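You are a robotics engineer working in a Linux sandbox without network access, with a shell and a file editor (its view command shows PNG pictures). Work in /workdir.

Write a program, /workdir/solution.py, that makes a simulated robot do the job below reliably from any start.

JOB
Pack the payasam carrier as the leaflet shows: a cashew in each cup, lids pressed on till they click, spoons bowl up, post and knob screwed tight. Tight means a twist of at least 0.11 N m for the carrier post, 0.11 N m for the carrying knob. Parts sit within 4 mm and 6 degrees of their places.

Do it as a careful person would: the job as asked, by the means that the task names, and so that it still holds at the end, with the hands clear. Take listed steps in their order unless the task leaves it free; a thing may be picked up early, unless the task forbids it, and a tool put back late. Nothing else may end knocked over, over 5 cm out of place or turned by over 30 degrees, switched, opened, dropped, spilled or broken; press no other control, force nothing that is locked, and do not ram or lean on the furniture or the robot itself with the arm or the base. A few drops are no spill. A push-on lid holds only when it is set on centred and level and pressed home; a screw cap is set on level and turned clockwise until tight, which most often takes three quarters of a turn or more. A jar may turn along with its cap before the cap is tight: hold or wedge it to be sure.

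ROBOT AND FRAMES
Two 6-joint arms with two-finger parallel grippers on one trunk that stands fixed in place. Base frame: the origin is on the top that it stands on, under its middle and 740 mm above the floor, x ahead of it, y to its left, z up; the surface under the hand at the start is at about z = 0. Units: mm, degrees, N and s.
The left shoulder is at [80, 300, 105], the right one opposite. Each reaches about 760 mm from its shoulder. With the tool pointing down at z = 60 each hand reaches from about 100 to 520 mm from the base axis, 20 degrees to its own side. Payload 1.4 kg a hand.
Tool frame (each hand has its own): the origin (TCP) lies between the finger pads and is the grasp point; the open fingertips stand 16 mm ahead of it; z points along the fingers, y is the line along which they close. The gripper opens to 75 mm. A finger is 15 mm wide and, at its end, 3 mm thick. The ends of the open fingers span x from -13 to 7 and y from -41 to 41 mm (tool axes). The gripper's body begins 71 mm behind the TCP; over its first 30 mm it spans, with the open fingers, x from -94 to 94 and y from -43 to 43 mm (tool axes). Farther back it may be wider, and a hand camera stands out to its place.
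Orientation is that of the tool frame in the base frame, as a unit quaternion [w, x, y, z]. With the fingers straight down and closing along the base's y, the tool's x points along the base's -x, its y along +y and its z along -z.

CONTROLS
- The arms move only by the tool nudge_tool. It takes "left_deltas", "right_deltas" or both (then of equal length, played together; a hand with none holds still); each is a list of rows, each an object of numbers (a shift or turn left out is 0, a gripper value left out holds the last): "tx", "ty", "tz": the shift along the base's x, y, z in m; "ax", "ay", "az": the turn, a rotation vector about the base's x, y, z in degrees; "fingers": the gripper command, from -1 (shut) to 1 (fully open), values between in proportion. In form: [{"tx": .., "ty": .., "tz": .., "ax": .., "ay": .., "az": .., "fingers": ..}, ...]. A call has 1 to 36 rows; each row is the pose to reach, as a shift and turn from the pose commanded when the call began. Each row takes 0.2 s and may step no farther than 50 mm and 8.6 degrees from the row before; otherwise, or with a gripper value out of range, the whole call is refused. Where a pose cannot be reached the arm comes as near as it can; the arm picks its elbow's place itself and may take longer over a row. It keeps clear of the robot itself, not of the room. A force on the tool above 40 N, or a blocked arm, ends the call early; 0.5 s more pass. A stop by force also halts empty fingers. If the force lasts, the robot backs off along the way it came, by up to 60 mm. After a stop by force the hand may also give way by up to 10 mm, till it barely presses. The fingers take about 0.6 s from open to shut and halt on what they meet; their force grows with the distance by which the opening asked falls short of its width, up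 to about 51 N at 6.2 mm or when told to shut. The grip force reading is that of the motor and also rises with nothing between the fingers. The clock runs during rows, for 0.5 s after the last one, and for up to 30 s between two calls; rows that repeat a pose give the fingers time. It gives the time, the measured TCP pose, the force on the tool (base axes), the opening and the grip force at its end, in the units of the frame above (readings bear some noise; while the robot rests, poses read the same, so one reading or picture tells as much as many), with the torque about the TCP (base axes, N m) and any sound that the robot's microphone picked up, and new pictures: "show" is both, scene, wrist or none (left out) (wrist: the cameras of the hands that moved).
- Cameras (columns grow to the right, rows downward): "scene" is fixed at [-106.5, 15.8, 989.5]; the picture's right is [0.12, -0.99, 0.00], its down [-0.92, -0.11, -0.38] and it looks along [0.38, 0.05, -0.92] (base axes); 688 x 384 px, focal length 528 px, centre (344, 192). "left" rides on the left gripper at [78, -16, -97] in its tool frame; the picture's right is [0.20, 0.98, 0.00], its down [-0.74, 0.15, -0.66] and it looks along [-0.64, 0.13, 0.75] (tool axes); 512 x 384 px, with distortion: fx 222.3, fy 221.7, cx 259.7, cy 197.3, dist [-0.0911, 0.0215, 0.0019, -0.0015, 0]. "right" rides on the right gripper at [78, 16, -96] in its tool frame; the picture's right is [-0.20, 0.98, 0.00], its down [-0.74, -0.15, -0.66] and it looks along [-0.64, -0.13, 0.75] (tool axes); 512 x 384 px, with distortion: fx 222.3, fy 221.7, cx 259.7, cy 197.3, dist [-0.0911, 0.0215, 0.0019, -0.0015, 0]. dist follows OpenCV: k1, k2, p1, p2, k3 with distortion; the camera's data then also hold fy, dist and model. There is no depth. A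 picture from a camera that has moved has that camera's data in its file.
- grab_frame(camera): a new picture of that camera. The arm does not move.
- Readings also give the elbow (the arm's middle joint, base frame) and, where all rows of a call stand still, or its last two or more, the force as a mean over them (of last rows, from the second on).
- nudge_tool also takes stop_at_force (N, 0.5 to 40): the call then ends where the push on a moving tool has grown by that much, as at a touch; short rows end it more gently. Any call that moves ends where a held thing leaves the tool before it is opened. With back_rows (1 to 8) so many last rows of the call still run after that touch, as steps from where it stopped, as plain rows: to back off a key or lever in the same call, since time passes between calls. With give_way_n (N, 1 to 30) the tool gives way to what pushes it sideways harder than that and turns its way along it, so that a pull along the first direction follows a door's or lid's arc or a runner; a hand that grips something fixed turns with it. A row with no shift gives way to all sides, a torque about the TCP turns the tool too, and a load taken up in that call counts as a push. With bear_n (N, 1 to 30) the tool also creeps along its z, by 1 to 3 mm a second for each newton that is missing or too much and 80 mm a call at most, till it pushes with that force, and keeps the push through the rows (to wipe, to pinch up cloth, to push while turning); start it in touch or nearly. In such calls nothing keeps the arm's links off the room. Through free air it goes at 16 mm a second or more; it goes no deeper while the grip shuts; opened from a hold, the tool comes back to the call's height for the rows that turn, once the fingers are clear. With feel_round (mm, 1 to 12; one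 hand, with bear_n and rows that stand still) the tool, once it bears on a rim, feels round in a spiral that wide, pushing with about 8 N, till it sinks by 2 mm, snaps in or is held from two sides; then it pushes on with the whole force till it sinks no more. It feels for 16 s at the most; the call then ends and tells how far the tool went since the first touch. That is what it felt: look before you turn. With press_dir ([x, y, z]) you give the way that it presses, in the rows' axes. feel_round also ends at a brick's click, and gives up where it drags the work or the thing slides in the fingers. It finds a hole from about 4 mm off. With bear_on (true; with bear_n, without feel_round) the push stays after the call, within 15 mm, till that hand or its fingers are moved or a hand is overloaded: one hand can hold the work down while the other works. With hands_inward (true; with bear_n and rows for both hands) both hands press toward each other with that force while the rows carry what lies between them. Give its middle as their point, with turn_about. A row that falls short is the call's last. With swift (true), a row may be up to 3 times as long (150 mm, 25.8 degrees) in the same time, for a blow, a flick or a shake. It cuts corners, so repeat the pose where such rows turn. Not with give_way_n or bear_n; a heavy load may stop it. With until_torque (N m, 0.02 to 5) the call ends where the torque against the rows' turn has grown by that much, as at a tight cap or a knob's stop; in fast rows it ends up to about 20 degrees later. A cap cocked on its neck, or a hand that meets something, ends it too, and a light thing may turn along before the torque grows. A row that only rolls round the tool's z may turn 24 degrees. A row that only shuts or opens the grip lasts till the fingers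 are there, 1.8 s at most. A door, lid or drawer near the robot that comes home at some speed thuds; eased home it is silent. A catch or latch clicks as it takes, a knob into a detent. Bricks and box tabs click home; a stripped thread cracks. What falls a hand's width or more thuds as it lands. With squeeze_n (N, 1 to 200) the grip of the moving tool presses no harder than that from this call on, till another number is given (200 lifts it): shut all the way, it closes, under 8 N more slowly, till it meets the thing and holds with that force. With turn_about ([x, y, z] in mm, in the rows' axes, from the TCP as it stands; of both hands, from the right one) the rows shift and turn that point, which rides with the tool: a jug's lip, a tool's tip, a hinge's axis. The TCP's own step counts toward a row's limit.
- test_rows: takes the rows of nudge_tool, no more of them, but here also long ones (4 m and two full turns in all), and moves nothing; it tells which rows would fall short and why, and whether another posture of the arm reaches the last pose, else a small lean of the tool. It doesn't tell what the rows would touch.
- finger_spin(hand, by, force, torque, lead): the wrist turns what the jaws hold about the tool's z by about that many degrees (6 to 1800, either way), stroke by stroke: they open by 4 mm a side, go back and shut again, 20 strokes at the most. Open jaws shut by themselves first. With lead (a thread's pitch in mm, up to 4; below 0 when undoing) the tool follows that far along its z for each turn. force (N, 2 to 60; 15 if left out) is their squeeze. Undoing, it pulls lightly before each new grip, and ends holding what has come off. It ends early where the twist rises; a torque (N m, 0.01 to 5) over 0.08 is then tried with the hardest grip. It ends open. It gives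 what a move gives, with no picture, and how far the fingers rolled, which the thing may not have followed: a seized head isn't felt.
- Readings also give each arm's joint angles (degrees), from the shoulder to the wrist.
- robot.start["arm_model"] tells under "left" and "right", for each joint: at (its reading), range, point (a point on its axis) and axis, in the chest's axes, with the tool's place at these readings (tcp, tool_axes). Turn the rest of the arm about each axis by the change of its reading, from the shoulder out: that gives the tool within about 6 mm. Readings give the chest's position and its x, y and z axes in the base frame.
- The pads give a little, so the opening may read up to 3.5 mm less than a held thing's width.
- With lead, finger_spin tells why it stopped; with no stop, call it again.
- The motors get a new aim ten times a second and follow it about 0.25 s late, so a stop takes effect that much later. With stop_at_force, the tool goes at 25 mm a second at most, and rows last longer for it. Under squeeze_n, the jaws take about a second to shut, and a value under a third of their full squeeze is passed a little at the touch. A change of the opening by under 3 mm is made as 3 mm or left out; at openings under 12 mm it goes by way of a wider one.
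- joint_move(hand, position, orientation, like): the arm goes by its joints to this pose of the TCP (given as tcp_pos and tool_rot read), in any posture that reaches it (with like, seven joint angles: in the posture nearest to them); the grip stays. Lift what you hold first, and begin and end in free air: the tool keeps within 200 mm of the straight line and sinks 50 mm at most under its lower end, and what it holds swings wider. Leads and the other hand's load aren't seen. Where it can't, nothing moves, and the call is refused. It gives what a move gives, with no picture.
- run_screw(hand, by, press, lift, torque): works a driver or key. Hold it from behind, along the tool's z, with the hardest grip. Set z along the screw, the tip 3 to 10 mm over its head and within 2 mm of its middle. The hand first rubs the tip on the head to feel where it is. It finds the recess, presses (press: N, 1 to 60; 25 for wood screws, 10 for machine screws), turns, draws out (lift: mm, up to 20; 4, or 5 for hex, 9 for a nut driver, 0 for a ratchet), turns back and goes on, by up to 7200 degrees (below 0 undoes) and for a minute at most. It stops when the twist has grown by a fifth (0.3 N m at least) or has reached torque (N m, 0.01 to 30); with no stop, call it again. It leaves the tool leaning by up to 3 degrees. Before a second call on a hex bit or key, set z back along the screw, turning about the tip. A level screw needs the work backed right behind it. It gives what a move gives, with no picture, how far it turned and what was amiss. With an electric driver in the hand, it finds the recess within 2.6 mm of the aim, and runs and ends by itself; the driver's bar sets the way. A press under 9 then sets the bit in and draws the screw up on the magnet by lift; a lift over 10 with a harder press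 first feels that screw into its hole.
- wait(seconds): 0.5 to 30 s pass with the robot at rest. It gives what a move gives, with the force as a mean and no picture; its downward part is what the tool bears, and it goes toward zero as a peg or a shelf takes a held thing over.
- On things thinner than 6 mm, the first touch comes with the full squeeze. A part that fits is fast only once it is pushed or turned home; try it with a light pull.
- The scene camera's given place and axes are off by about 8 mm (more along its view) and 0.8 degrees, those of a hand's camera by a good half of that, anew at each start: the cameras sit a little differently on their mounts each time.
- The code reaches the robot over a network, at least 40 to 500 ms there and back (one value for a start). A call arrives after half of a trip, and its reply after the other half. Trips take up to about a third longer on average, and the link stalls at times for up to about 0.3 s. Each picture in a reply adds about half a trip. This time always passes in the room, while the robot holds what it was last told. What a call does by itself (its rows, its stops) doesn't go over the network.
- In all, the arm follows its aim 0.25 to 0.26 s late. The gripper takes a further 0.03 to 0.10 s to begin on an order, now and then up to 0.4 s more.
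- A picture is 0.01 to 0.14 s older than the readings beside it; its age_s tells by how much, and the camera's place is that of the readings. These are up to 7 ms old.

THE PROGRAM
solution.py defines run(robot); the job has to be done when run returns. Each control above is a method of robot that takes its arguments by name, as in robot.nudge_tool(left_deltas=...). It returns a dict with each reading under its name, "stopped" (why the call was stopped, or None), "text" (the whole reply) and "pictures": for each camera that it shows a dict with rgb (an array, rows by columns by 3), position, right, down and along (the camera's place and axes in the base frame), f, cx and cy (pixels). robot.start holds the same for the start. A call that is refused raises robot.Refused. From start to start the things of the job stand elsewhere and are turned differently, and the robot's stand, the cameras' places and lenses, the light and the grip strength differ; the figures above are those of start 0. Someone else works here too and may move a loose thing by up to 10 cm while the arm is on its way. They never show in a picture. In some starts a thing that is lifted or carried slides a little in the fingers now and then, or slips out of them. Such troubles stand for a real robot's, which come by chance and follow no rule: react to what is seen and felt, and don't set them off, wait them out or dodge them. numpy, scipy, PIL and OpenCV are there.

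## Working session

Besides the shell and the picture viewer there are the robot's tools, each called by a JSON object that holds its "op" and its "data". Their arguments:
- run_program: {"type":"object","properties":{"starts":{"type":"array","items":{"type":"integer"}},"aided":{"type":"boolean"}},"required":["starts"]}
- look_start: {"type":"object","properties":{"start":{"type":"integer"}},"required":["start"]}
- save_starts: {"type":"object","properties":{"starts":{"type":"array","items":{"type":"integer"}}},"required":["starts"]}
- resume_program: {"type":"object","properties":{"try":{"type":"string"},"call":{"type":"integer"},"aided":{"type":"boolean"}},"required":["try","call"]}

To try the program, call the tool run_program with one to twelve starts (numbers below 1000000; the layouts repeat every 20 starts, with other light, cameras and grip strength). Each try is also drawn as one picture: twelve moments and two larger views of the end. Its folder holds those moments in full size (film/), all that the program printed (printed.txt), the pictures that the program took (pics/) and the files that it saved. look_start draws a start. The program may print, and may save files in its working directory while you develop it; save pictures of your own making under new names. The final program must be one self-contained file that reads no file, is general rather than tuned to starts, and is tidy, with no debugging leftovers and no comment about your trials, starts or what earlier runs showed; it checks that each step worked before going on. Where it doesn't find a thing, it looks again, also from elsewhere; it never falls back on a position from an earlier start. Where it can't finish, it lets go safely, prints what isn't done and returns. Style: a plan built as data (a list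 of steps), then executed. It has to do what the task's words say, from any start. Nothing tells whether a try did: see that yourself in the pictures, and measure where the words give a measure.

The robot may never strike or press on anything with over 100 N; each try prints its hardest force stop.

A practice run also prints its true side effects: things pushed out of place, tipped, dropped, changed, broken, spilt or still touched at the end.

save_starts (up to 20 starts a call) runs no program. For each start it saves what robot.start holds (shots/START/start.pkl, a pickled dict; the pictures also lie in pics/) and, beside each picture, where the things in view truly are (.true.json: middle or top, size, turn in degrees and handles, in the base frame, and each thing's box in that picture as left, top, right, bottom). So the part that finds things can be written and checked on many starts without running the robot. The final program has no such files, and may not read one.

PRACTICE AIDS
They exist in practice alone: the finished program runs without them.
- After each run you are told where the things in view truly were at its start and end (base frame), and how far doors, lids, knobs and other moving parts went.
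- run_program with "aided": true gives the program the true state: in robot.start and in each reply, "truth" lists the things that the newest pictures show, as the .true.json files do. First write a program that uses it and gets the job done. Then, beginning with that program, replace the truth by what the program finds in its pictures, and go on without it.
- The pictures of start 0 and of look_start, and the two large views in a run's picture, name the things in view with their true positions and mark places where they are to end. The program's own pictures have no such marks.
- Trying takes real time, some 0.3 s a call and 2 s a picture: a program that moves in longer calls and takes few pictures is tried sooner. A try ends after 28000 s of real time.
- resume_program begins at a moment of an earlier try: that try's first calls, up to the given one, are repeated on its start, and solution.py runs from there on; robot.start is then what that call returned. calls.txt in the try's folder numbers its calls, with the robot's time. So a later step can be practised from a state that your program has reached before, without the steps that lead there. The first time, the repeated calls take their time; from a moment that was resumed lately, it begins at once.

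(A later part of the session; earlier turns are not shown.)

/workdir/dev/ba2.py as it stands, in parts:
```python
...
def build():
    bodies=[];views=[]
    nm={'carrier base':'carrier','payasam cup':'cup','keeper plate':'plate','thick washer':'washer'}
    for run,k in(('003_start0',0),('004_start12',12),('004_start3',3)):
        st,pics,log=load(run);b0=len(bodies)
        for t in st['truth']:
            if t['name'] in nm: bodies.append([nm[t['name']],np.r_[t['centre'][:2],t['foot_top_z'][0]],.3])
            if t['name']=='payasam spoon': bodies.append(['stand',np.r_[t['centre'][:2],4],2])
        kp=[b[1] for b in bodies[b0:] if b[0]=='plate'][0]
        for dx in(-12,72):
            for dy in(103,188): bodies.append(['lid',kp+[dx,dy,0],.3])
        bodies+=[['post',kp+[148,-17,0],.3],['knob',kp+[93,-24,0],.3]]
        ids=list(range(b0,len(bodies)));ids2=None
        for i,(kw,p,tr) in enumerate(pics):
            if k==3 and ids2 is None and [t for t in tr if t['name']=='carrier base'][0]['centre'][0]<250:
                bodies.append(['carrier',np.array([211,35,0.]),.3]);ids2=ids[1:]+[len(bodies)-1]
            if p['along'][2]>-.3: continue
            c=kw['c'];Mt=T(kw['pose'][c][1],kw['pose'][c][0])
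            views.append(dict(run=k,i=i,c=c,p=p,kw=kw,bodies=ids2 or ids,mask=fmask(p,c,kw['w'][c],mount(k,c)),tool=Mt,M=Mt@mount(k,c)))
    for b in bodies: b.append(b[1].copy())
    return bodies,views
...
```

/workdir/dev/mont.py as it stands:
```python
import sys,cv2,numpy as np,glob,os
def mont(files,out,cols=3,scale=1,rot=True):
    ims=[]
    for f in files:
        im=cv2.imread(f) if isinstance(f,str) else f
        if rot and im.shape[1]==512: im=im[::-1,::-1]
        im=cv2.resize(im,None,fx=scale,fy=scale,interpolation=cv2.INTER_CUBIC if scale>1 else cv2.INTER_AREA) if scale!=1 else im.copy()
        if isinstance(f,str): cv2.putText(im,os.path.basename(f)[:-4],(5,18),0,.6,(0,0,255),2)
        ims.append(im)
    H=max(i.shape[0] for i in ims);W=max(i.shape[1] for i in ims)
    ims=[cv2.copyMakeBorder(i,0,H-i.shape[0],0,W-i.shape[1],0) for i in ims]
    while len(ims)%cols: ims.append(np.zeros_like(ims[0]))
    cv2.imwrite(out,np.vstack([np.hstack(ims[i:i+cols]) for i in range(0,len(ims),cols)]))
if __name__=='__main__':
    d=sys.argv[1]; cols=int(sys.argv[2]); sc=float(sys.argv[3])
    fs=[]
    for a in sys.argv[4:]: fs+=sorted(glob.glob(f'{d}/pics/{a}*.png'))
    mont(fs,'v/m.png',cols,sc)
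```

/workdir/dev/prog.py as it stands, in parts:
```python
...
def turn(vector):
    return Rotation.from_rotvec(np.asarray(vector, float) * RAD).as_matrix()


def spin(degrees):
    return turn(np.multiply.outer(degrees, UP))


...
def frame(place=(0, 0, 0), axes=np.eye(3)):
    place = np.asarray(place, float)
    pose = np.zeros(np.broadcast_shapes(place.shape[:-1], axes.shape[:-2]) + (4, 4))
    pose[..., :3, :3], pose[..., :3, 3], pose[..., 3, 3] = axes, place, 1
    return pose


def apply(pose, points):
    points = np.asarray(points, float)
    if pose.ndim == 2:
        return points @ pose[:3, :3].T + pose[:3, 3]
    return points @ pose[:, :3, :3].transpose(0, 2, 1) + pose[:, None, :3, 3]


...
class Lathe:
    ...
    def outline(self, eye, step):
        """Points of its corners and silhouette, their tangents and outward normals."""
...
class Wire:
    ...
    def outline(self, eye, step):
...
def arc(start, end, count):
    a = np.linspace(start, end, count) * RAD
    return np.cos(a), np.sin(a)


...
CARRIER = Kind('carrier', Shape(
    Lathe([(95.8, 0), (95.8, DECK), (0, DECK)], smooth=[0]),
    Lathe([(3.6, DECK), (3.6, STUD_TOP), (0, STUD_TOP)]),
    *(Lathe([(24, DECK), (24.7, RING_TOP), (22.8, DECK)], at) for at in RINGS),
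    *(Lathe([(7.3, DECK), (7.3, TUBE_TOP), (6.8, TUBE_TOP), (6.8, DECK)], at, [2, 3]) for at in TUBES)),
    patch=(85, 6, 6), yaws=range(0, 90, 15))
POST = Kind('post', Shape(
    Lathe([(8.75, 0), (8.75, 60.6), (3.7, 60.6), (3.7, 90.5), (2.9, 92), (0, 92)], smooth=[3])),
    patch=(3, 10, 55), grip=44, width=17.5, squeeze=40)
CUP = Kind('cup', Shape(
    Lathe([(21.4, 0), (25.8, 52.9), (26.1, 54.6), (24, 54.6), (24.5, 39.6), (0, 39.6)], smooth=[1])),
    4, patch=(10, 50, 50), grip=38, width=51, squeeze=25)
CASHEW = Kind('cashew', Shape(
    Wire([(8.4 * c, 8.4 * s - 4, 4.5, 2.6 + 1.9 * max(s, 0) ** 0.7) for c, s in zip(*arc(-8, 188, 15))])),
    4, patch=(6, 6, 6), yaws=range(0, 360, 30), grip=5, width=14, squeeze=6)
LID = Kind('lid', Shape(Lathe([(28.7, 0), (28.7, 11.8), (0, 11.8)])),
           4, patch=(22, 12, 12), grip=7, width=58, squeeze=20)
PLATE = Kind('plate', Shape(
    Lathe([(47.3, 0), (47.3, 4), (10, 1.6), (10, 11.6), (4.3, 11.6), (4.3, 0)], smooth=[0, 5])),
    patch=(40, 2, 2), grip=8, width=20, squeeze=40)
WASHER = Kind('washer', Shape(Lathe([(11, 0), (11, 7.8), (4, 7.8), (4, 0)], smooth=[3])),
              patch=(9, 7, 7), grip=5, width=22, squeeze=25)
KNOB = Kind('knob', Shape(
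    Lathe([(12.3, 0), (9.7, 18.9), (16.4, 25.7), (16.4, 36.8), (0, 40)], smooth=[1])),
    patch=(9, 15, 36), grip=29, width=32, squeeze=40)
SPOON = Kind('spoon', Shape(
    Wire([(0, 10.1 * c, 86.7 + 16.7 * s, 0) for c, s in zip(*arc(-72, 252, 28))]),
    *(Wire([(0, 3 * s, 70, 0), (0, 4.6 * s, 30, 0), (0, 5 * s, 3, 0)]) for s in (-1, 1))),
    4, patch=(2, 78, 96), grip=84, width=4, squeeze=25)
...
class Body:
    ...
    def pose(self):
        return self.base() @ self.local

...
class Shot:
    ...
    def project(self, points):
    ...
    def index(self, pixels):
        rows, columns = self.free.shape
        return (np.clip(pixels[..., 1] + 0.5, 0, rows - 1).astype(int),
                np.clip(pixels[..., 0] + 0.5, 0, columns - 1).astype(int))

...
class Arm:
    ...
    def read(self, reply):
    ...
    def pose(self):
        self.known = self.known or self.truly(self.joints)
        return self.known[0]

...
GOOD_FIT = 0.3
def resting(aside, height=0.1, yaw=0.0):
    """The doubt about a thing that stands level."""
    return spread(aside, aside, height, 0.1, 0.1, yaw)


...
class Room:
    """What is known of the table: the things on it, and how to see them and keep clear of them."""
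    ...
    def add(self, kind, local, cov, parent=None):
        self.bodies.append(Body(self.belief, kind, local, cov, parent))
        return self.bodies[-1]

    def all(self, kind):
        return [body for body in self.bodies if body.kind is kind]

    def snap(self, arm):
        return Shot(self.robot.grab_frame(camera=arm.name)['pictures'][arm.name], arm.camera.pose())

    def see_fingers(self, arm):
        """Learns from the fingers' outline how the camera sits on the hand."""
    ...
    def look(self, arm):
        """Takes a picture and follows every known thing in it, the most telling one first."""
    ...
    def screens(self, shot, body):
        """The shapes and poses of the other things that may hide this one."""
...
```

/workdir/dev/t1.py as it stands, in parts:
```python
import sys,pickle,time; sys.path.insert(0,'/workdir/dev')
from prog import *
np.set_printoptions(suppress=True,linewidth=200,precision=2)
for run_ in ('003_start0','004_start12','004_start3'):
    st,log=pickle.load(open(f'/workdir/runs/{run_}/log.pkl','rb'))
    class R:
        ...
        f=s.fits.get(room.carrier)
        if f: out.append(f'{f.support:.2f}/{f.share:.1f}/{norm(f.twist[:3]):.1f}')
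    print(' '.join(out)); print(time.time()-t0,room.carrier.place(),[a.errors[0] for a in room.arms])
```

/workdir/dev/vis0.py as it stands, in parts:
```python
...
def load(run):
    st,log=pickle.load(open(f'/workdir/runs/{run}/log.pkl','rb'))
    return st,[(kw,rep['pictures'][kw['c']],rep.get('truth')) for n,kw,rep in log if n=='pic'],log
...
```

```bash
cd /workdir; export OMP_NUM_THREADS=1 OPENBLAS_NUM_THREADS=1; sed -i "s/('003_start0','004_start12','004_start3')/('004_start12','004_start3')/" dev/t1.py; python3 dev/t1.py; python3 -c "
import pickle;V,X,M=pickle.load(open('dev/fing3.pkl','rb'));print([X[k,'right'].round(2) for k in (0,12,3)])"
```

```text
right True [-1.4   0.52 -5.14] right True [-1.44  0.58 -5.25] left True  left True  car 0.09486835 [ 290. -170.    0.] 0.0 0.565026044845581
0.15/0.9/7.3 0.14/0.4/6.0 0.21/0.1/9.3 0.18/0.8/20.7 0.16/0.4/29.8 0.08/0.0/28.3 0.18/0.7/34.7 0.06/0.1/23.5 0.17/0.6/22.9 0.16/0.6/25.8 0.11/0.5/29.7 0.13/0.5/30.9 0.16/0.7/28.7 0.07/0.2/22.9 0.12/0.8/19.0 0.10/0.8/22.8 0.15/0.8/15.1 0.17/0.6/19.1 0.11/0.7/11.4 0.13/0.0/6.7 0.15/0.1/18.1 0.11/0.0/70.2 0.12/0.6/8.5 0.14/0.3/6.3 0.14/0.4/7.7 0.08/0.2/11.6 0.17/0.4/31.0 0.17/0.6/10.6 0.21/0.5/16.4 0.22/0.6/13.9 0.17/0.7/13.2 0.18/0.8/11.6 0.19/0.2/18.8 0.18/0.7/14.4 0.21/0.8/13.0 0.18/0.8/7.8 0.18/0.7/14.3 0.23/0.5/17.8 0.19/0.3/22.5 0.20/0.9/13.6 0.25/0.8/11.3
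3.574902296066284 [ 290. -170.    0.] [array([ 0.  , -0.11, -0.08,  0.19, -0.02,  0.  ]), array([-0.01, -0.11, -0.08,  0.2 ,  0.03, -0.01])]
right True [ 2.61 -5.73 -2.86] right True [ 2.48 -5.6  -2.87] left True  left True  car 0.07056259 [ 242. -188.    0.] 0.0 0.5413267612457275
0.17/0.7/7.0 0.09/0.2/14.2 0.15/0.8/8.7 0.20/0.4/11.3 0.07/0.2/39.0 0.17/0.6/11.6 0.03/0.2/45.0 0.17/0.6/12.5 0.21/0.6/11.3 0.15/0.5/7.4 0.16/0.5/13.0 0.14/0.5/10.8 0.18/0.5/12.2 0.19/0.2/11.3 0.16/0.7/7.9 0.19/0.7/7.5 0.19/0.8/9.5 0.16/0.6/12.0 0.18/0.7/4.5 0.20/0.3/5.6 0.18/0.7/11.6 0.20/0.3/8.4 0.15/0.5/7.0 0.22/0.6/20.2 0.25/0.7/22.4 0.14/0.6/16.4 0.17/0.7/10.5 0.23/0.7/19.7 0.18/0.6/11.8 0.18/0.5/9.2 0.18/0.8/30.4 0.19/0.8/16.9 0.13/0.8/14.1 0.21/0.9/14.1 0.18/0.2/25.4 0.17/0.8/16.6 0.18/0.9/12.1 0.17/0.8/13.1
3.5346217155456543 [ 242. -188.    0.] [array([-0.  , -0.11, -0.08,  0.16,  0.01, -0.  ]), array([ 0.  , -0.11, -0.08,  0.18, -0.01,  0.  ])]
[array([ 3.49, -2.65,  1.89, -0.15,  0.09,  0.11]), array([-1.48,  1.4 , -5.36, -0.05,  0.03, -0.22]), array([ 2.38, -5.05, -2.86, -0.02,  0.32,  0.34])]
```

{"op": "run_program", "data": {"starts": [0,9,5,2], "aided": true}}

```text
start 0: the program ran to its end; ended at 89 s after 70 calls; force stops 0; side effects: none; picture: runs/007_start0/film.png
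truly, at the start (base frame, mm): carrier base middle [315.0, 70.0, 22.0], turned -90.0 degrees; payasam cup middle [228.0, 220.0, 32.0], turned -132.0 degrees; payasam spoon middle [414.0, -90.0, 56.0], turned -90.0 degrees; payasam cup middle [231.0, 319.0, 32.0], turned 126.0 degrees; fried cashew middle [300.0, 354.0, 9.0], turned -56.0 degrees; payasam spoon middle [414.0, -140.0, 56.0], turned -90.0 degrees; payasam cup middle [406.0, 261.0, 32.0], turned -168.0 degrees; fried cashew middle [306.0, 434.0, 9.0], turned 56.0 degrees; payasam spoon middle [414.0, -190.0, 56.0], turned -90.0 degrees; payasam cup middle [364.0, 337.0, 32.0], turned 93.0 degrees; fried cashew middle [313.0, 249.0, 9.0], turned 26.0 degrees; payasam spoon middle [414.0, -240.0, 56.0], turned -90.0 degrees; keeper plate middle [265.0, -283.0, 10.0], turned 90.0 degrees; thick washer middle [368.0, -262.0, 8.0], turned -164.0 degrees; cup lid middle [253.0, -95.0, 10.0], turned 90.0 degrees; cup lid middle [253.0, -180.0, 10.0], turned 90.0 degrees
truly, at the end (base frame, mm): carrier base middle [315.0, 70.0, 22.0], turned -90.0 degrees; payasam cup middle [228.0, 220.0, 32.0], turned -132.0 degrees; fried cashew middle [232.0, 426.0, 9.0], turned 93.0 degrees; payasam spoon middle [414.0, -90.0, 56.0], turned -90.0 degrees; payasam cup middle [231.0, 319.0, 32.0], turned 126.0 degrees; fried cashew middle [300.0, 354.0, 9.0], turned -56.0 degrees; payasam spoon middle [414.0, -140.0, 56.0], turned -90.0 degrees; payasam cup middle [406.0, 261.0, 32.0], turned -168.0 degrees; fried cashew middle [306.0, 434.0, 9.0], turned 56.0 degrees; payasam spoon middle [414.0, -190.0, 56.0], turned -90.0 degrees; payasam cup middle [364.0, 337.0, 32.0], turned 93.0 degrees; fried cashew middle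 [313.0, 249.0, 9.0], turned 26.0 degrees; payasam spoon middle [414.0, -240.0, 56.0], turned -90.0 degrees; keeper plate middle [265.0, -283.0, 10.0], turned 90.0 degrees; thick washer middle [368.0, -262.0, 8.0], turned -164.0 degrees; cup lid middle [253.0, -95.0, 10.0], turned 90.0 degrees
True True True True True True carrier 0.08 [308.  64.   0.] 0.45
0.5 0.47 0.47 0.47 [ 0.1 -0.6  0.2  0.5  0.9  0.7] [314.   65.7   0. ]
0.44 0.5 0.48 0.48 [-0.  -0.3  0.   0.9 -1.3  1.7] [313.6  68.8   0. ]
real 70 cpu 3 at 10:07:35

start 9: the program ran to its end; ended at 97 s after 70 calls; force stops 0; side effects: none; picture: runs/007_start9/film.png
truly, at the start (base frame, mm): carrier base middle [315.0, -180.0, 22.0], turned -90.0 degrees; payasam cup middle [269.0, -28.0, 32.0], turned -107.0 degrees; payasam spoon middle [416.0, -342.0, 56.0], turned -91.0 degrees; payasam cup middle [265.0, 80.0, 32.0], turned 90.0 degrees; fried cashew middle [351.0, 169.0, 9.0], turned -157.0 degrees; payasam spoon middle [416.0, -392.0, 56.0], turned -91.0 degrees; payasam cup middle [375.0, -10.0, 32.0], turned 90.0 degrees; fried cashew middle [192.0, 46.0, 5.0], turned 89.0 degrees; payasam spoon middle [415.0, -442.0, 56.0], turned -91.0 degrees; payasam cup middle [403.0, 64.0, 32.0], turned -152.0 degrees; fried cashew middle [420.0, 205.0, 9.0], turned -97.0 degrees; payasam spoon middle [415.0, -492.0, 56.0], turned -91.0 degrees; keeper plate middle [266.0, -533.0, 10.0], turned 89.0 degrees; thick washer middle [351.0, -499.0, 8.0], turned 89.0 degrees; cup lid middle [256.0, -345.0, 10.0], turned 89.0 degrees; cup lid middle [255.0, -430.0, 10.0], turned 89.0 degrees
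truly, at the end (base frame, mm): carrier base middle [315.0, -180.0, 22.0], turned -90.0 degrees; payasam cup middle [269.0, -28.0, 32.0], turned -107.0 degrees; fried cashew middle [247.0, 175.0, 9.0], turned 90.0 degrees; payasam spoon middle [416.0, -342.0, 56.0], turned -91.0 degrees; payasam cup middle [265.0, 80.0, 32.0], turned 90.0 degrees; fried cashew middle [351.0, 169.0, 9.0], turned -157.0 degrees; payasam spoon middle [416.0, -392.0, 56.0], turned -91.0 degrees; payasam cup middle [375.0, -10.0, 32.0], turned 90.0 degrees; payasam spoon middle [415.0, -442.0, 56.0], turned -91.0 degrees; payasam cup middle [403.0, 64.0, 32.0], turned -152.0 degrees; fried cashew middle [420.0, 205.0, 9.0], turned -97.0 degrees; payasam spoon middle [415.0, -492.0, 56.0], turned -91.0 degrees; keeper plate middle [266.0, -533.0, 10.0], turned 89.0 degrees; thick washer middle [351.0, -499.0, 8.0], turned 89.0 degrees; cup lid middle [256.0, -345.0, 10.0], turned 89.0 degrees; cup lid middle [255.0, -430.0, 10.0], turned 89.0 degrees
True True True True True True carrier 0.05 [284.  46.   0.] 0.11
0.09 0.12 0.1 0.09 [-0.  -0.1 -0.1  0.2 -0.  -0. ] [284.  46.   0.]
0.07 0.08 0.08 0.08 [ 0.  -0.1 -0.1  0.   0.1 -0. ] [284.  46.   0.]
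real 74 cpu 3 at 10:07:40

start 5: the program ran to its end; ended at 103 s after 70 calls; force stops 0; side effects: none; picture: runs/007_start5/film.png
truly, at the start (base frame, mm): carrier base middle [315.0, 120.0, 22.0], turned -90.0 degrees; payasam cup middle [247.0, 289.0, 32.0], turned 83.0 degrees; payasam spoon middle [414.0, -40.0, 56.0], turned -90.0 degrees; payasam cup middle [218.0, 431.0, 32.0], turned 21.0 degrees; fried cashew middle [407.0, 472.0, 9.0], turned 20.0 degrees; payasam spoon middle [414.0, -90.0, 56.0], turned -90.0 degrees; payasam cup middle [362.0, 292.0, 32.0], turned 65.0 degrees; fried cashew middle [206.0, 353.0, 9.0], turned 21.0 degrees; payasam spoon middle [414.0, -140.0, 56.0], turned -90.0 degrees; payasam cup middle [324.0, 394.0, 32.0], turned 112.0 degrees; fried cashew middle [396.0, 368.0, 9.0], turned 86.0 degrees; payasam spoon middle [414.0, -190.0, 56.0], turned -90.0 degrees; keeper plate middle [265.0, -233.0, 10.0], turned 90.0 degrees; thick washer middle [350.0, -198.0, 8.0], turned 90.0 degrees; cup lid middle [241.0, -33.0, 10.0], turned 124.0 degrees; cup lid middle [238.0, -131.0, 10.0], turned -61.0 degrees
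truly, at the end (base frame, mm): carrier base middle [315.0, 120.0, 22.0], turned -90.0 degrees; payasam cup middle [247.0, 289.0, 32.0], turned 83.0 degrees; payasam spoon middle [414.0, -40.0, 56.0], turned -90.0 degrees; payasam cup middle [218.0, 431.0, 32.0], turned 21.0 degrees; fried cashew middle [407.0, 472.0, 9.0], turned 20.0 degrees; payasam spoon middle [414.0, -90.0, 56.0], turned -90.0 degrees; payasam cup middle [362.0, 292.0, 32.0], turned 65.0 degrees; fried cashew middle [206.0, 353.0, 9.0], turned 21.0 degrees; payasam spoon middle [414.0, -140.0, 56.0], turned -90.0 degrees; payasam cup middle [324.0, 394.0, 32.0], turned 112.0 degrees; fried cashew middle [396.0, 368.0, 9.0], turned 86.0 degrees; payasam spoon middle [414.0, -190.0, 56.0], turned -90.0 degrees; keeper plate middle [265.0, -233.0, 10.0], turned 90.0 degrees; thick washer middle [350.0, -198.0, 8.0], turned 90.0 degrees; cup lid middle [241.0, -33.0, 10.0], turned 124.0 degrees; cup lid middle [238.0, -131.0, 10.0], turned -61.0 degrees
True True True True True True carrier 0.07 [314. 136.   0.] 0.46
0.48 0.47 0.46 0.47 [ 0.2 -1.  -0.1 -1.8  0.3  0.1] [313. 125.   0.]
0.42 0.48 0.44 0.42 [-0.8  0.1 -0.1  2.1 -1.9  2.5] [313.3 122.2   0. ]
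real 78 cpu 3 at 10:07:43

start 2: the program ran to its end; ended at 88 s after 70 calls; force stops 0; side effects: none; picture: runs/007_start2/film.png
truly, at the start (base frame, mm): carrier base middle [334.0, 74.0, 22.0], turned -175.0 degrees; fried cashew middle [247.0, 425.0, 9.0], turned 90.0 degrees; payasam spoon middle [408.0, -93.0, 56.0], turned -90.0 degrees; payasam cup middle [269.0, 353.0, 32.0], turned -98.0 degrees; fried cashew middle [350.0, 425.0, 9.0], turned 102.0 degrees; payasam spoon middle [408.0, -143.0, 56.0], turned -90.0 degrees; payasam cup middle [392.0, 252.0, 32.0], turned 66.0 degrees; fried cashew middle [316.0, 292.0, 9.0], turned -118.0 degrees; payasam spoon middle [409.0, -193.0, 56.0], turned -90.0 degrees; payasam cup middle [375.0, 330.0, 32.0], turned 90.0 degrees; fried cashew middle [424.0, 392.0, 9.0], turned -53.0 degrees; payasam spoon middle [409.0, -243.0, 56.0], turned -90.0 degrees; keeper plate middle [260.0, -287.0, 10.0], turned 90.0 degrees; thick washer middle [368.0, -256.0, 8.0], turned 154.0 degrees; cup lid middle [247.0, -99.0, 10.0], turned 90.0 degrees; cup lid middle [248.0, -184.0, 10.0], turned 90.0 degrees
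truly, at the end (base frame, mm): carrier base middle [334.0, 74.0, 22.0], turned -175.0 degrees; payasam cup middle [233.0, 242.0, 32.0], turned 11.0 degrees; fried cashew middle [247.0, 425.0, 9.0], turned 90.0 degrees; payasam spoon middle [408.0, -93.0, 56.0], turned -90.0 degrees; payasam cup middle [269.0, 353.0, 32.0], turned -98.0 degrees; fried cashew middle [350.0, 425.0, 9.0], turned 102.0 degrees; payasam spoon middle [408.0, -143.0, 56.0], turned -90.0 degrees; payasam cup middle [392.0, 252.0, 32.0], turned 66.0 degrees; fried cashew middle [316.0, 292.0, 9.0], turned -118.0 degrees; payasam spoon middle [409.0, -193.0, 56.0], turned -90.0 degrees; payasam cup middle [375.0, 330.0, 32.0], turned 90.0 degrees; payasam spoon middle [409.0, -243.0, 56.0], turned -90.0 degrees; keeper plate middle [260.0, -287.0, 10.0], turned 90.0 degrees; thick washer middle [368.0, -256.0, 8.0], turned 154.0 degrees; cup lid middle [247.0, -99.0, 10.0], turned 90.0 degrees; cup lid middle [248.0, -184.0, 10.0], turned 90.0 degrees
True True True True True True carrier 0.07 [284. -92.   0.] 0.14
0.14 0.19 0.21 0.14 [-0.  -0.1 -0.1  0.2 -0.   0. ] [284. -92.   0.]
0.12 0.11 0.19 0.07 [ 0.  -0.1 -0.1  0.2 -0.   0. ] [284. -92.   0.]
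real 71 cpu 3 at 10:07:37
```

```bash
cd /workdir; python3 - <<'EOF'
import sys,glob; sys.path.insert(0,'dev')
from mont import mont
fs=[]
for s in (0,9,2):
    L=sorted(glob.glob(f'runs/007_start{s}/pics/*.png')); L=[f for f in L if '000_' not in f]
    fs+=[L[0],L[6],L[12]]
mont(fs,'v/m.png',3,1)
EOF
```

```text
(no output)
```

View /workdir/v/m.png

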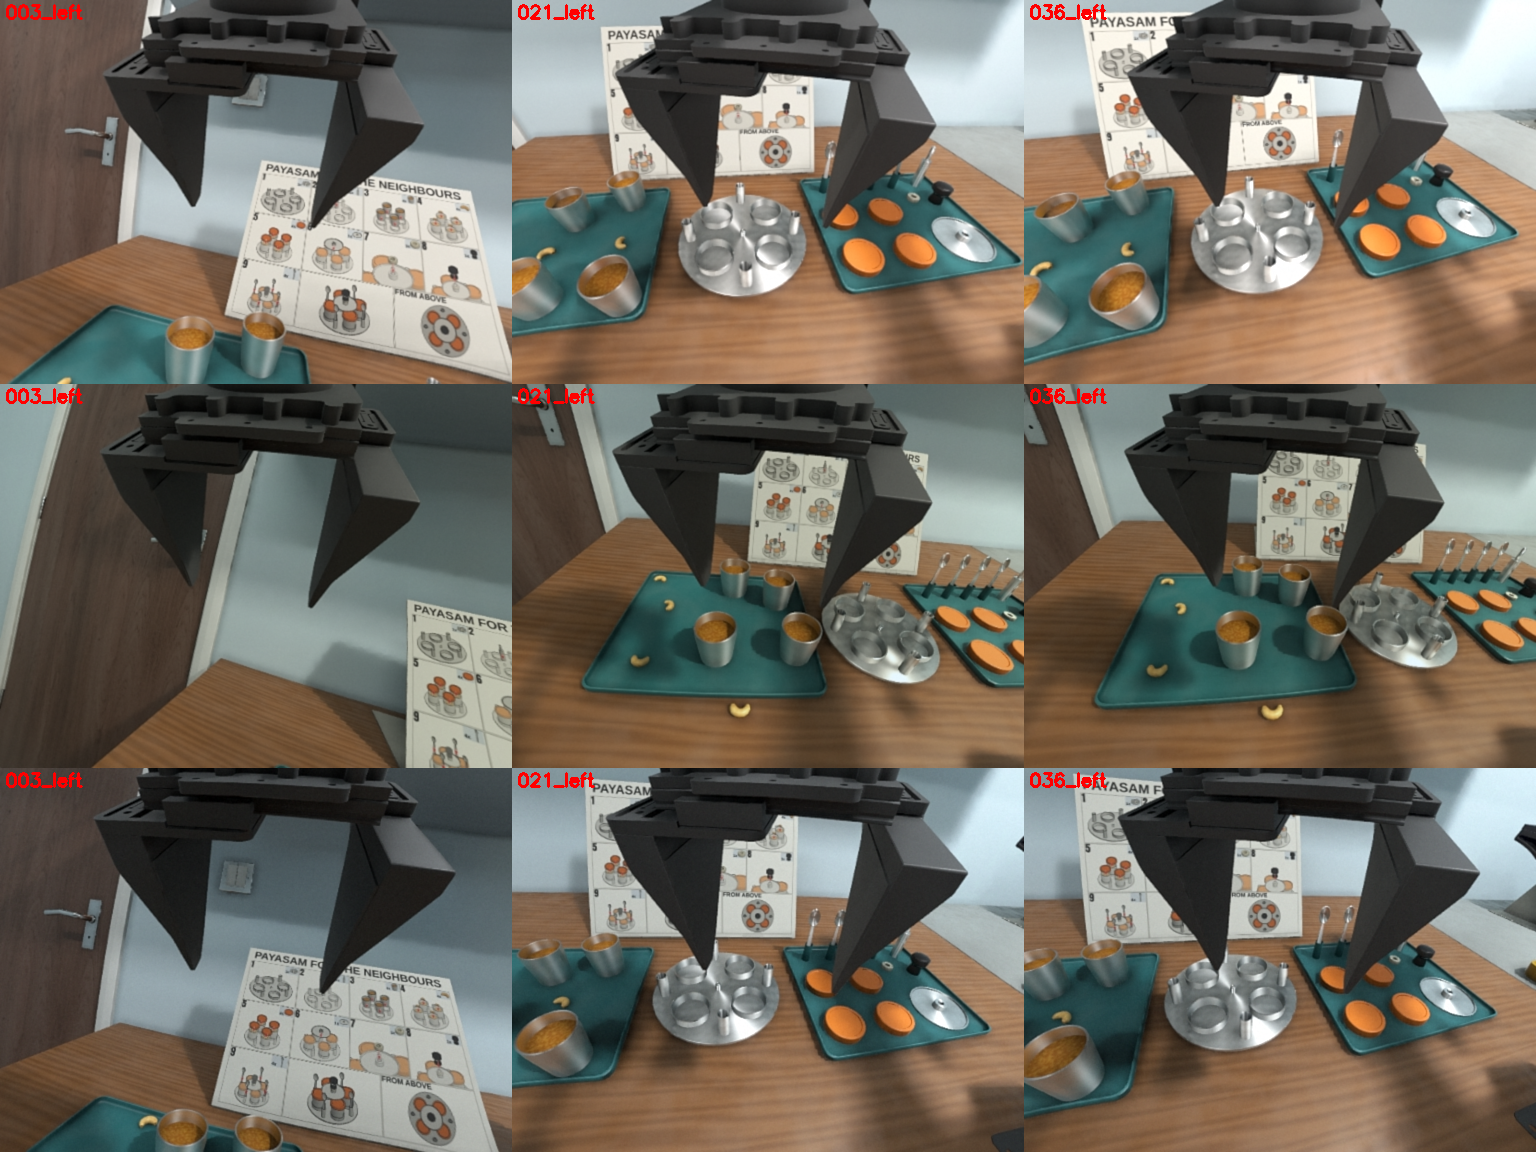

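```bash
cd /workdir; export OMP_NUM_THREADS=1 OPENBLAS_NUM_THREADS=1; cat > dev/rp.py <<'EOF'
import sys,pickle,time,glob; sys.path.insert(0,'/workdir/dev')
from prog import *
from mont import mont
np.set_printoptions(suppress=True,linewidth=200,precision=2)
NM={'carrier base':CARRIER,'payasam cup':CUP,'keeper plate':PLATE,'thick washer':WASHER,'cup lid':LID,'fried cashew':CASHEW,'payasam spoon':SPOON,'carrier post':POST,'carrying knob':KNOB}
class Rep:
    def __init__(s,run):
        s.d=f'/workdir/runs/{run}'; s.start,s.log=pickle.load(open(s.d+'/log.pkl','rb')); s.i=0
        s.room=Room(s); s.A={a.name:a for a in s.room.arms}
    def next(s):
        while s.i<len(s.log):
            n,kw,rep=s.log[s.i]; s.i+=1
            if n=='grab_frame': s.cur=rep; return s.A[kw['camera']]
            for h in s.A:
                if h+'_deltas' in kw or kw.get('hand')==h: s.A[h].read(rep)
    def grab_frame(s,camera):
        p=dict(s.cur['pictures'][camera]); p['rgb']=cv2.imread(f'{s.d}/pics/{s.i:03d}_{camera}.png')[:,:,::-1].copy(); return {'pictures':{camera:p}}
    def truth(s):
        T=[]
        for tr in [s.start.get('truth',[])]+[r.get('truth') or [] for n,k,r in s.log]:
            for t in tr:
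                if t['name'] in NM and not any(u['name']==t['name'] and norm(np.subtract(u['centre'],t['centre']))<5 for u in T): T.append(t)
        return [(NM[t['name']],np.r_[t['centre'][:2],t['foot_top_z'][0]],t['yaw']) for t in T]
def draw(room,shot,s=2,bodies=None):
    im=cv2.resize(np.clip((shot.image/20)**2-8,0,255).astype(np.uint8)[:,:,::-1],None,fx=s,fy=s,interpolation=cv2.INTER_CUBIC); tx=[]
    for b in bodies or room.bodies:
        P=outline(shot,b.kind.shape,b.pose(),room.screens(shot,b))[0]; f=shot.fits.get(b)
        if not len(P): continue
        U=shot.project(P)
        for u,v in U: cv2.circle(im,(int((u+.5)*s*16-8),int((v+.5)*s*16-8)),10,(0,255,0) if f and f.support>GOOD_FIT else (0,0,255),-1,cv2.LINE_AA,4)
        if f: tx.append((f'{f.support:.2f}',(np.array([511,383])-U.mean(0))*s))
    im=im[::-1,::-1].copy()
    for t,p in tx: cv2.putText(im,t,tuple(p.astype(int)),0,.45,(255,255,0),1)
    return im
EOF
cat > dev/t2.py <<'EOF'
from rp import *
C={}
for s in (0,9,5,2):
    r=Rep(f'007_start{s}'); room=r.room; T=r.truth(); print([ (k.name,p) for k,p,y in T if k in(POST,KNOB)],len(T))
    for _ in range(6): room.see_fingers(r.next())
    kp=[p for k,p,y in T if k is PLATE][0]
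    if not any(k is POST for k,p,y in T): T.append((POST,kp+[148,-17,0],0))
    if not any(k is KNOB for k,p,y in T): T.append((KNOB,kp+[93,-24,0],0))
    for k,p,y in T: room.add(k,frame(p,spin(float(y+90*(k is SPOON)))@turn([0,4*(k is SPOON),0]))@frame((-3.6*(k is SPOON),0,0)),resting(1.5,.1,2 if k in(CARRIER,CASHEW) else 0))
    ims=[]
    while (a:=r.next()):
        sh=room.look(a); ims.append(draw(room,sh))
        for b,f in sh.fits.items():
            if f and f.share>.7:
                radius,low,high=b.kind.patch
                patch=np.c_[radius*np.array(arc(0,900,8)).T*np.linspace(.6,1,8)[:,None],np.linspace(low,high,8)]
                if b.kind is CASHEW: patch=b.kind.shape.pieces[0].knots[3:-3,:3]+[0,0,1]
                C.setdefault(b.kind.name,[]).append((f.support,sh.tint[sh.index(sh.project(apply(b.pose(),patch)))]))
        for nm,p in(('wood',[140,0,0]),('teal',kp+[45,55,0])):
            ix=sh.index(sh.project(np.array(p,float)+np.random.normal(size=(8,3))*[7,7,0]))
            if sh.free[ix].all(): C.setdefault(nm,[]).append((0,sh.tint[ix]))
    if s==0: mont([ims[i] for i in(1,8,14,21)],'v/a.png',2,rot=False)
    print([a.errors[0] for a in room.arms])
for k,v in C.items():
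    t=np.vstack([x[1] for x in v]); print(k,len(v),'sup',np.percentile([x[0] for x in v],[5,25,50,90]),'tint',*np.percentile(t,[5,50,95],axis=0).T)
EOF
python3 dev/t2.py
```

```text
[] 18[ WARN:0@0.282] global loadsave.cpp:275 findDecoder imread_('/workdir/runs/007_start0/pics/005_left.png'): can't open/read file: check file path/integrity
Traceback (most recent call last):
  File "/workdir/dev/t2.py", line 5, in <module>
    for _ in range(6): room.see_fingers(r.next())
                       ~~~~~~~~~~~~~~~~^^^^^^^^^^
  File "/workdir/dev/prog.py", line 710, in see_fingers
    shot = self.snap(arm)
  File "/workdir/dev/prog.py", line 706, in snap
    return Shot(self.robot.grab_frame(camera=arm.name)['pictures'][arm.name], arm.camera.pose())
                ~~~~~~~~~~~~~~~~~~~~~^^^^^^^^^^^^^^^^^
  File "/workdir/dev/rp.py", line 17, in grab_frame
    p=dict(s.cur['pictures'][camera]); p['rgb']=cv2.imread(f'{s.d}/pics/{s.i:03d}_{camera}.png')[:,:,::-1].copy(); return {'pictures':{camera:p}}
                                                ~~~~~~~~~~~~~~~~~~~~~~~~~~~~~~~~~~~~~~~~~~~~~~~~^^^^^^^^^^
TypeError: 'NoneType' object is not subscriptable
```

View /workdir/v/a.png

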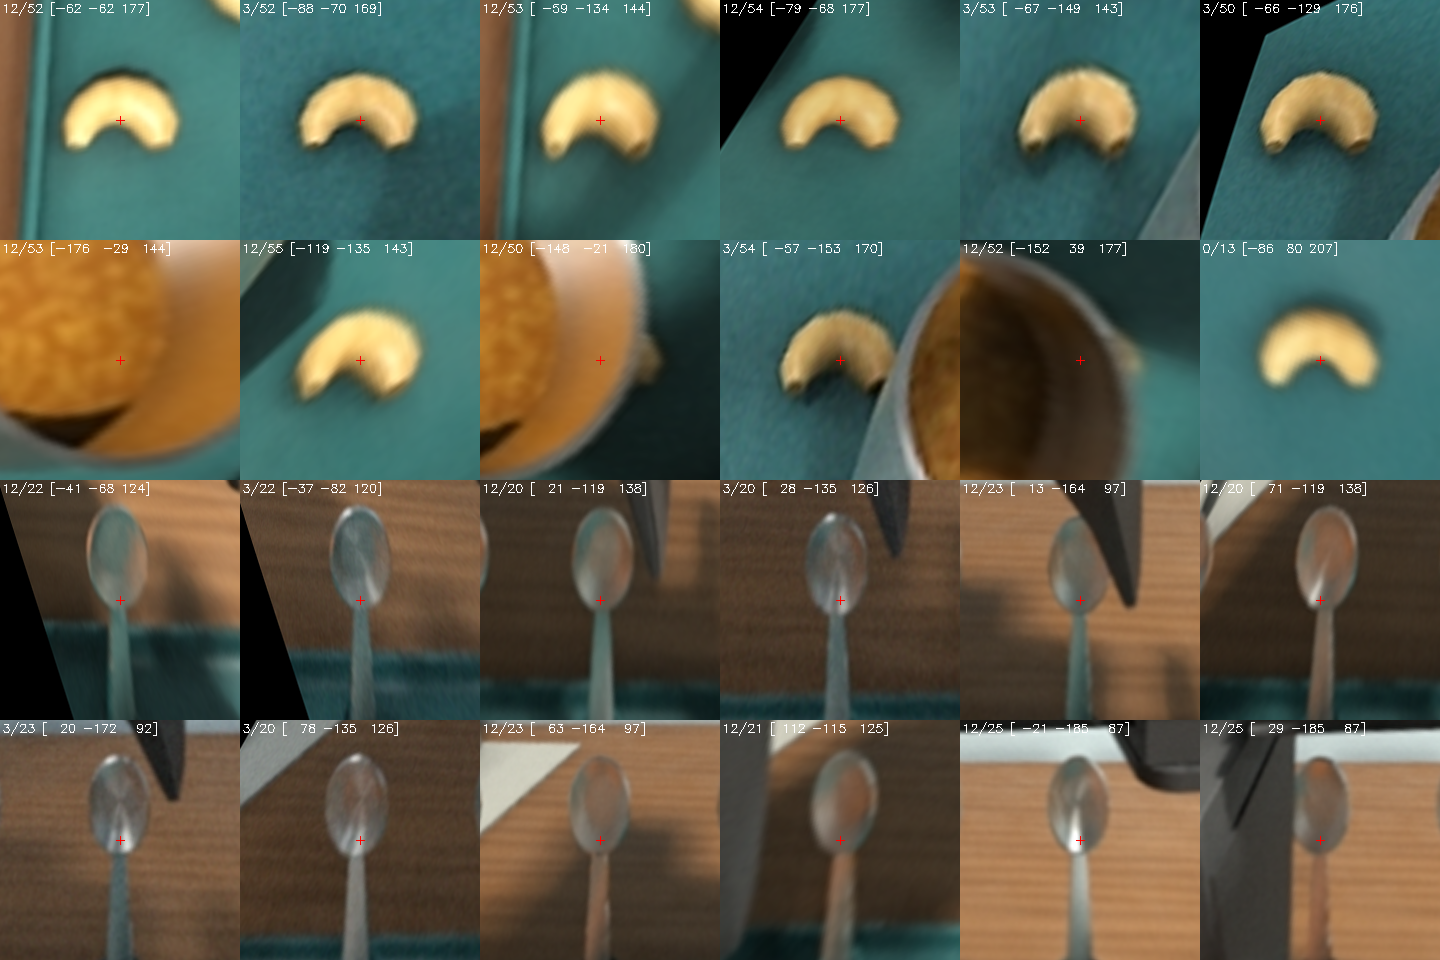

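```bash
cd /workdir; export OMP_NUM_THREADS=1 OPENBLAS_NUM_THREADS=1; ls runs/007_start0/pics/*.png | xargs -n1 basename | head -12 | tr '\n' ' '; head -12 runs/007_start0/calls.txt | cut -c1-150
python3 - <<'EOF'
import re
s=open('dev/rp.py').read()
s=s.replace("s.i=0\n","s.i=0; s.k=-1\n        s.files=sorted((f for f in glob.glob(s.d+'/pics/*.png') if '/000_' not in f),key=lambda f:int(f.split('/')[-1].split('_')[0]))\n")
s=s.replace("s.cur=rep; return","s.cur=rep; s.k+=1; return").replace("f'{s.d}/pics/{s.i:03d}_{camera}.png'","s.files[s.k]")
open('dev/rp.py','w').write(s)
EOF
python3 dev/t2.py
```

```text
000_left.png 000_right.png 000_scene.png 003_left.png 006_left.png 008_left.png 013_right.png 015_right.png 017_right.png 021_left.png 024_left.png 026_left.png 1 3.0 s nudge_tool
2 3.9 s nudge_tool
3 4.0 s grab_frame
4 5.3 s nudge_tool
5 5.4 s grab_frame
6 6.6 s nudge_tool
7 6.7 s grab_frame
8 8.9 s nudge_tool
9 12.0 s nudge_tool
10 12.8 s nudge_tool
11 13.0 s grab_frame
12 14.1 s nudge_tool
[] 18
[array([ 0.08, -0.42,  0.07,  0.42,  0.9 ,  0.54]), array([-0.04,  0.35, -0.33,  0.81, -1.37,  1.77])]
[] 18
[array([-0.07, -0.87, -1.01, -4.12,  3.26,  4.93]), array([ 0.22, -0.03, -0.19,  1.03,  0.02, -0.11])]
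[] 17
[array([ 0.07, -0.61,  0.08, -2.01,  0.23, -0.04]), array([-0.68, -0.5 , -0.52,  2.72, -2.04,  2.66])]
[] 17
[array([-0.49, -0.3 , -0.53, -4.09, -1.55, -2.39]), array([ 0.36, -0.11,  0.28,  0.77,  1.01, -7.56])]
carrier 56 sup [0.41 0.43 0.45 0.48] tint [-0.05  0.    0.06] [-0.06  0.03  0.11] [-0.49 -0.02  0.5 ]
cup 111 sup [0.44 0.49 0.54 0.6 ] tint [0.27 0.4  0.47] [0.37 0.89 1.03] [-0.57  0.13  0.37]
wood 20 sup [0. 0. 0. 0.] tint [0.21 0.29 0.37] [0.19 0.26 0.38] [-0.13  0.19  0.31]
teal 54 sup [0. 0. 0. 0.] tint [-0.6  -0.51 -0.32] [-0.09 -0.01  0.08] [-0.79 -0.27  0.18]
spoon 120 sup [0.24 0.31 0.36 0.44] tint [-0.01  0.09  0.24] [-0.04  0.07  0.19] [-0.3  -0.    0.36]
lid 56 sup [0.52 0.65 0.68 0.71] tint [0.27 0.56 0.65] [0.47 0.81 1.08] [0.08 0.49 0.75]
cashew 18 sup [0.21 0.37 0.47 0.54] tint [0.03 0.15 0.24] [0.34 0.46 0.56] [0.17 0.58 0.73]
plate 30 sup [0.48 0.51 0.54 0.58] tint [-0.1  -0.01  0.06] [-0.08  0.    0.09] [-0.47  0.22  0.7 ]
post 19 sup [0.19 0.27 0.33 0.46] tint [-0.18 -0.08  0.04] [-0.07  0.02  0.11] [-0.63 -0.18  0.05]
knob 8 sup [0.38 0.44 0.45 0.49] tint [-0.03  0.05  0.12] [-0.07  0.04  0.11] [-1.54 -0.97 -0.01]
washer 2 sup [0.39 0.4  0.41 0.42] tint [0.01 0.02 0.03] [0.   0.01 0.02] [0.35 0.52 0.62]xargs: basename: terminated by signal 13
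```

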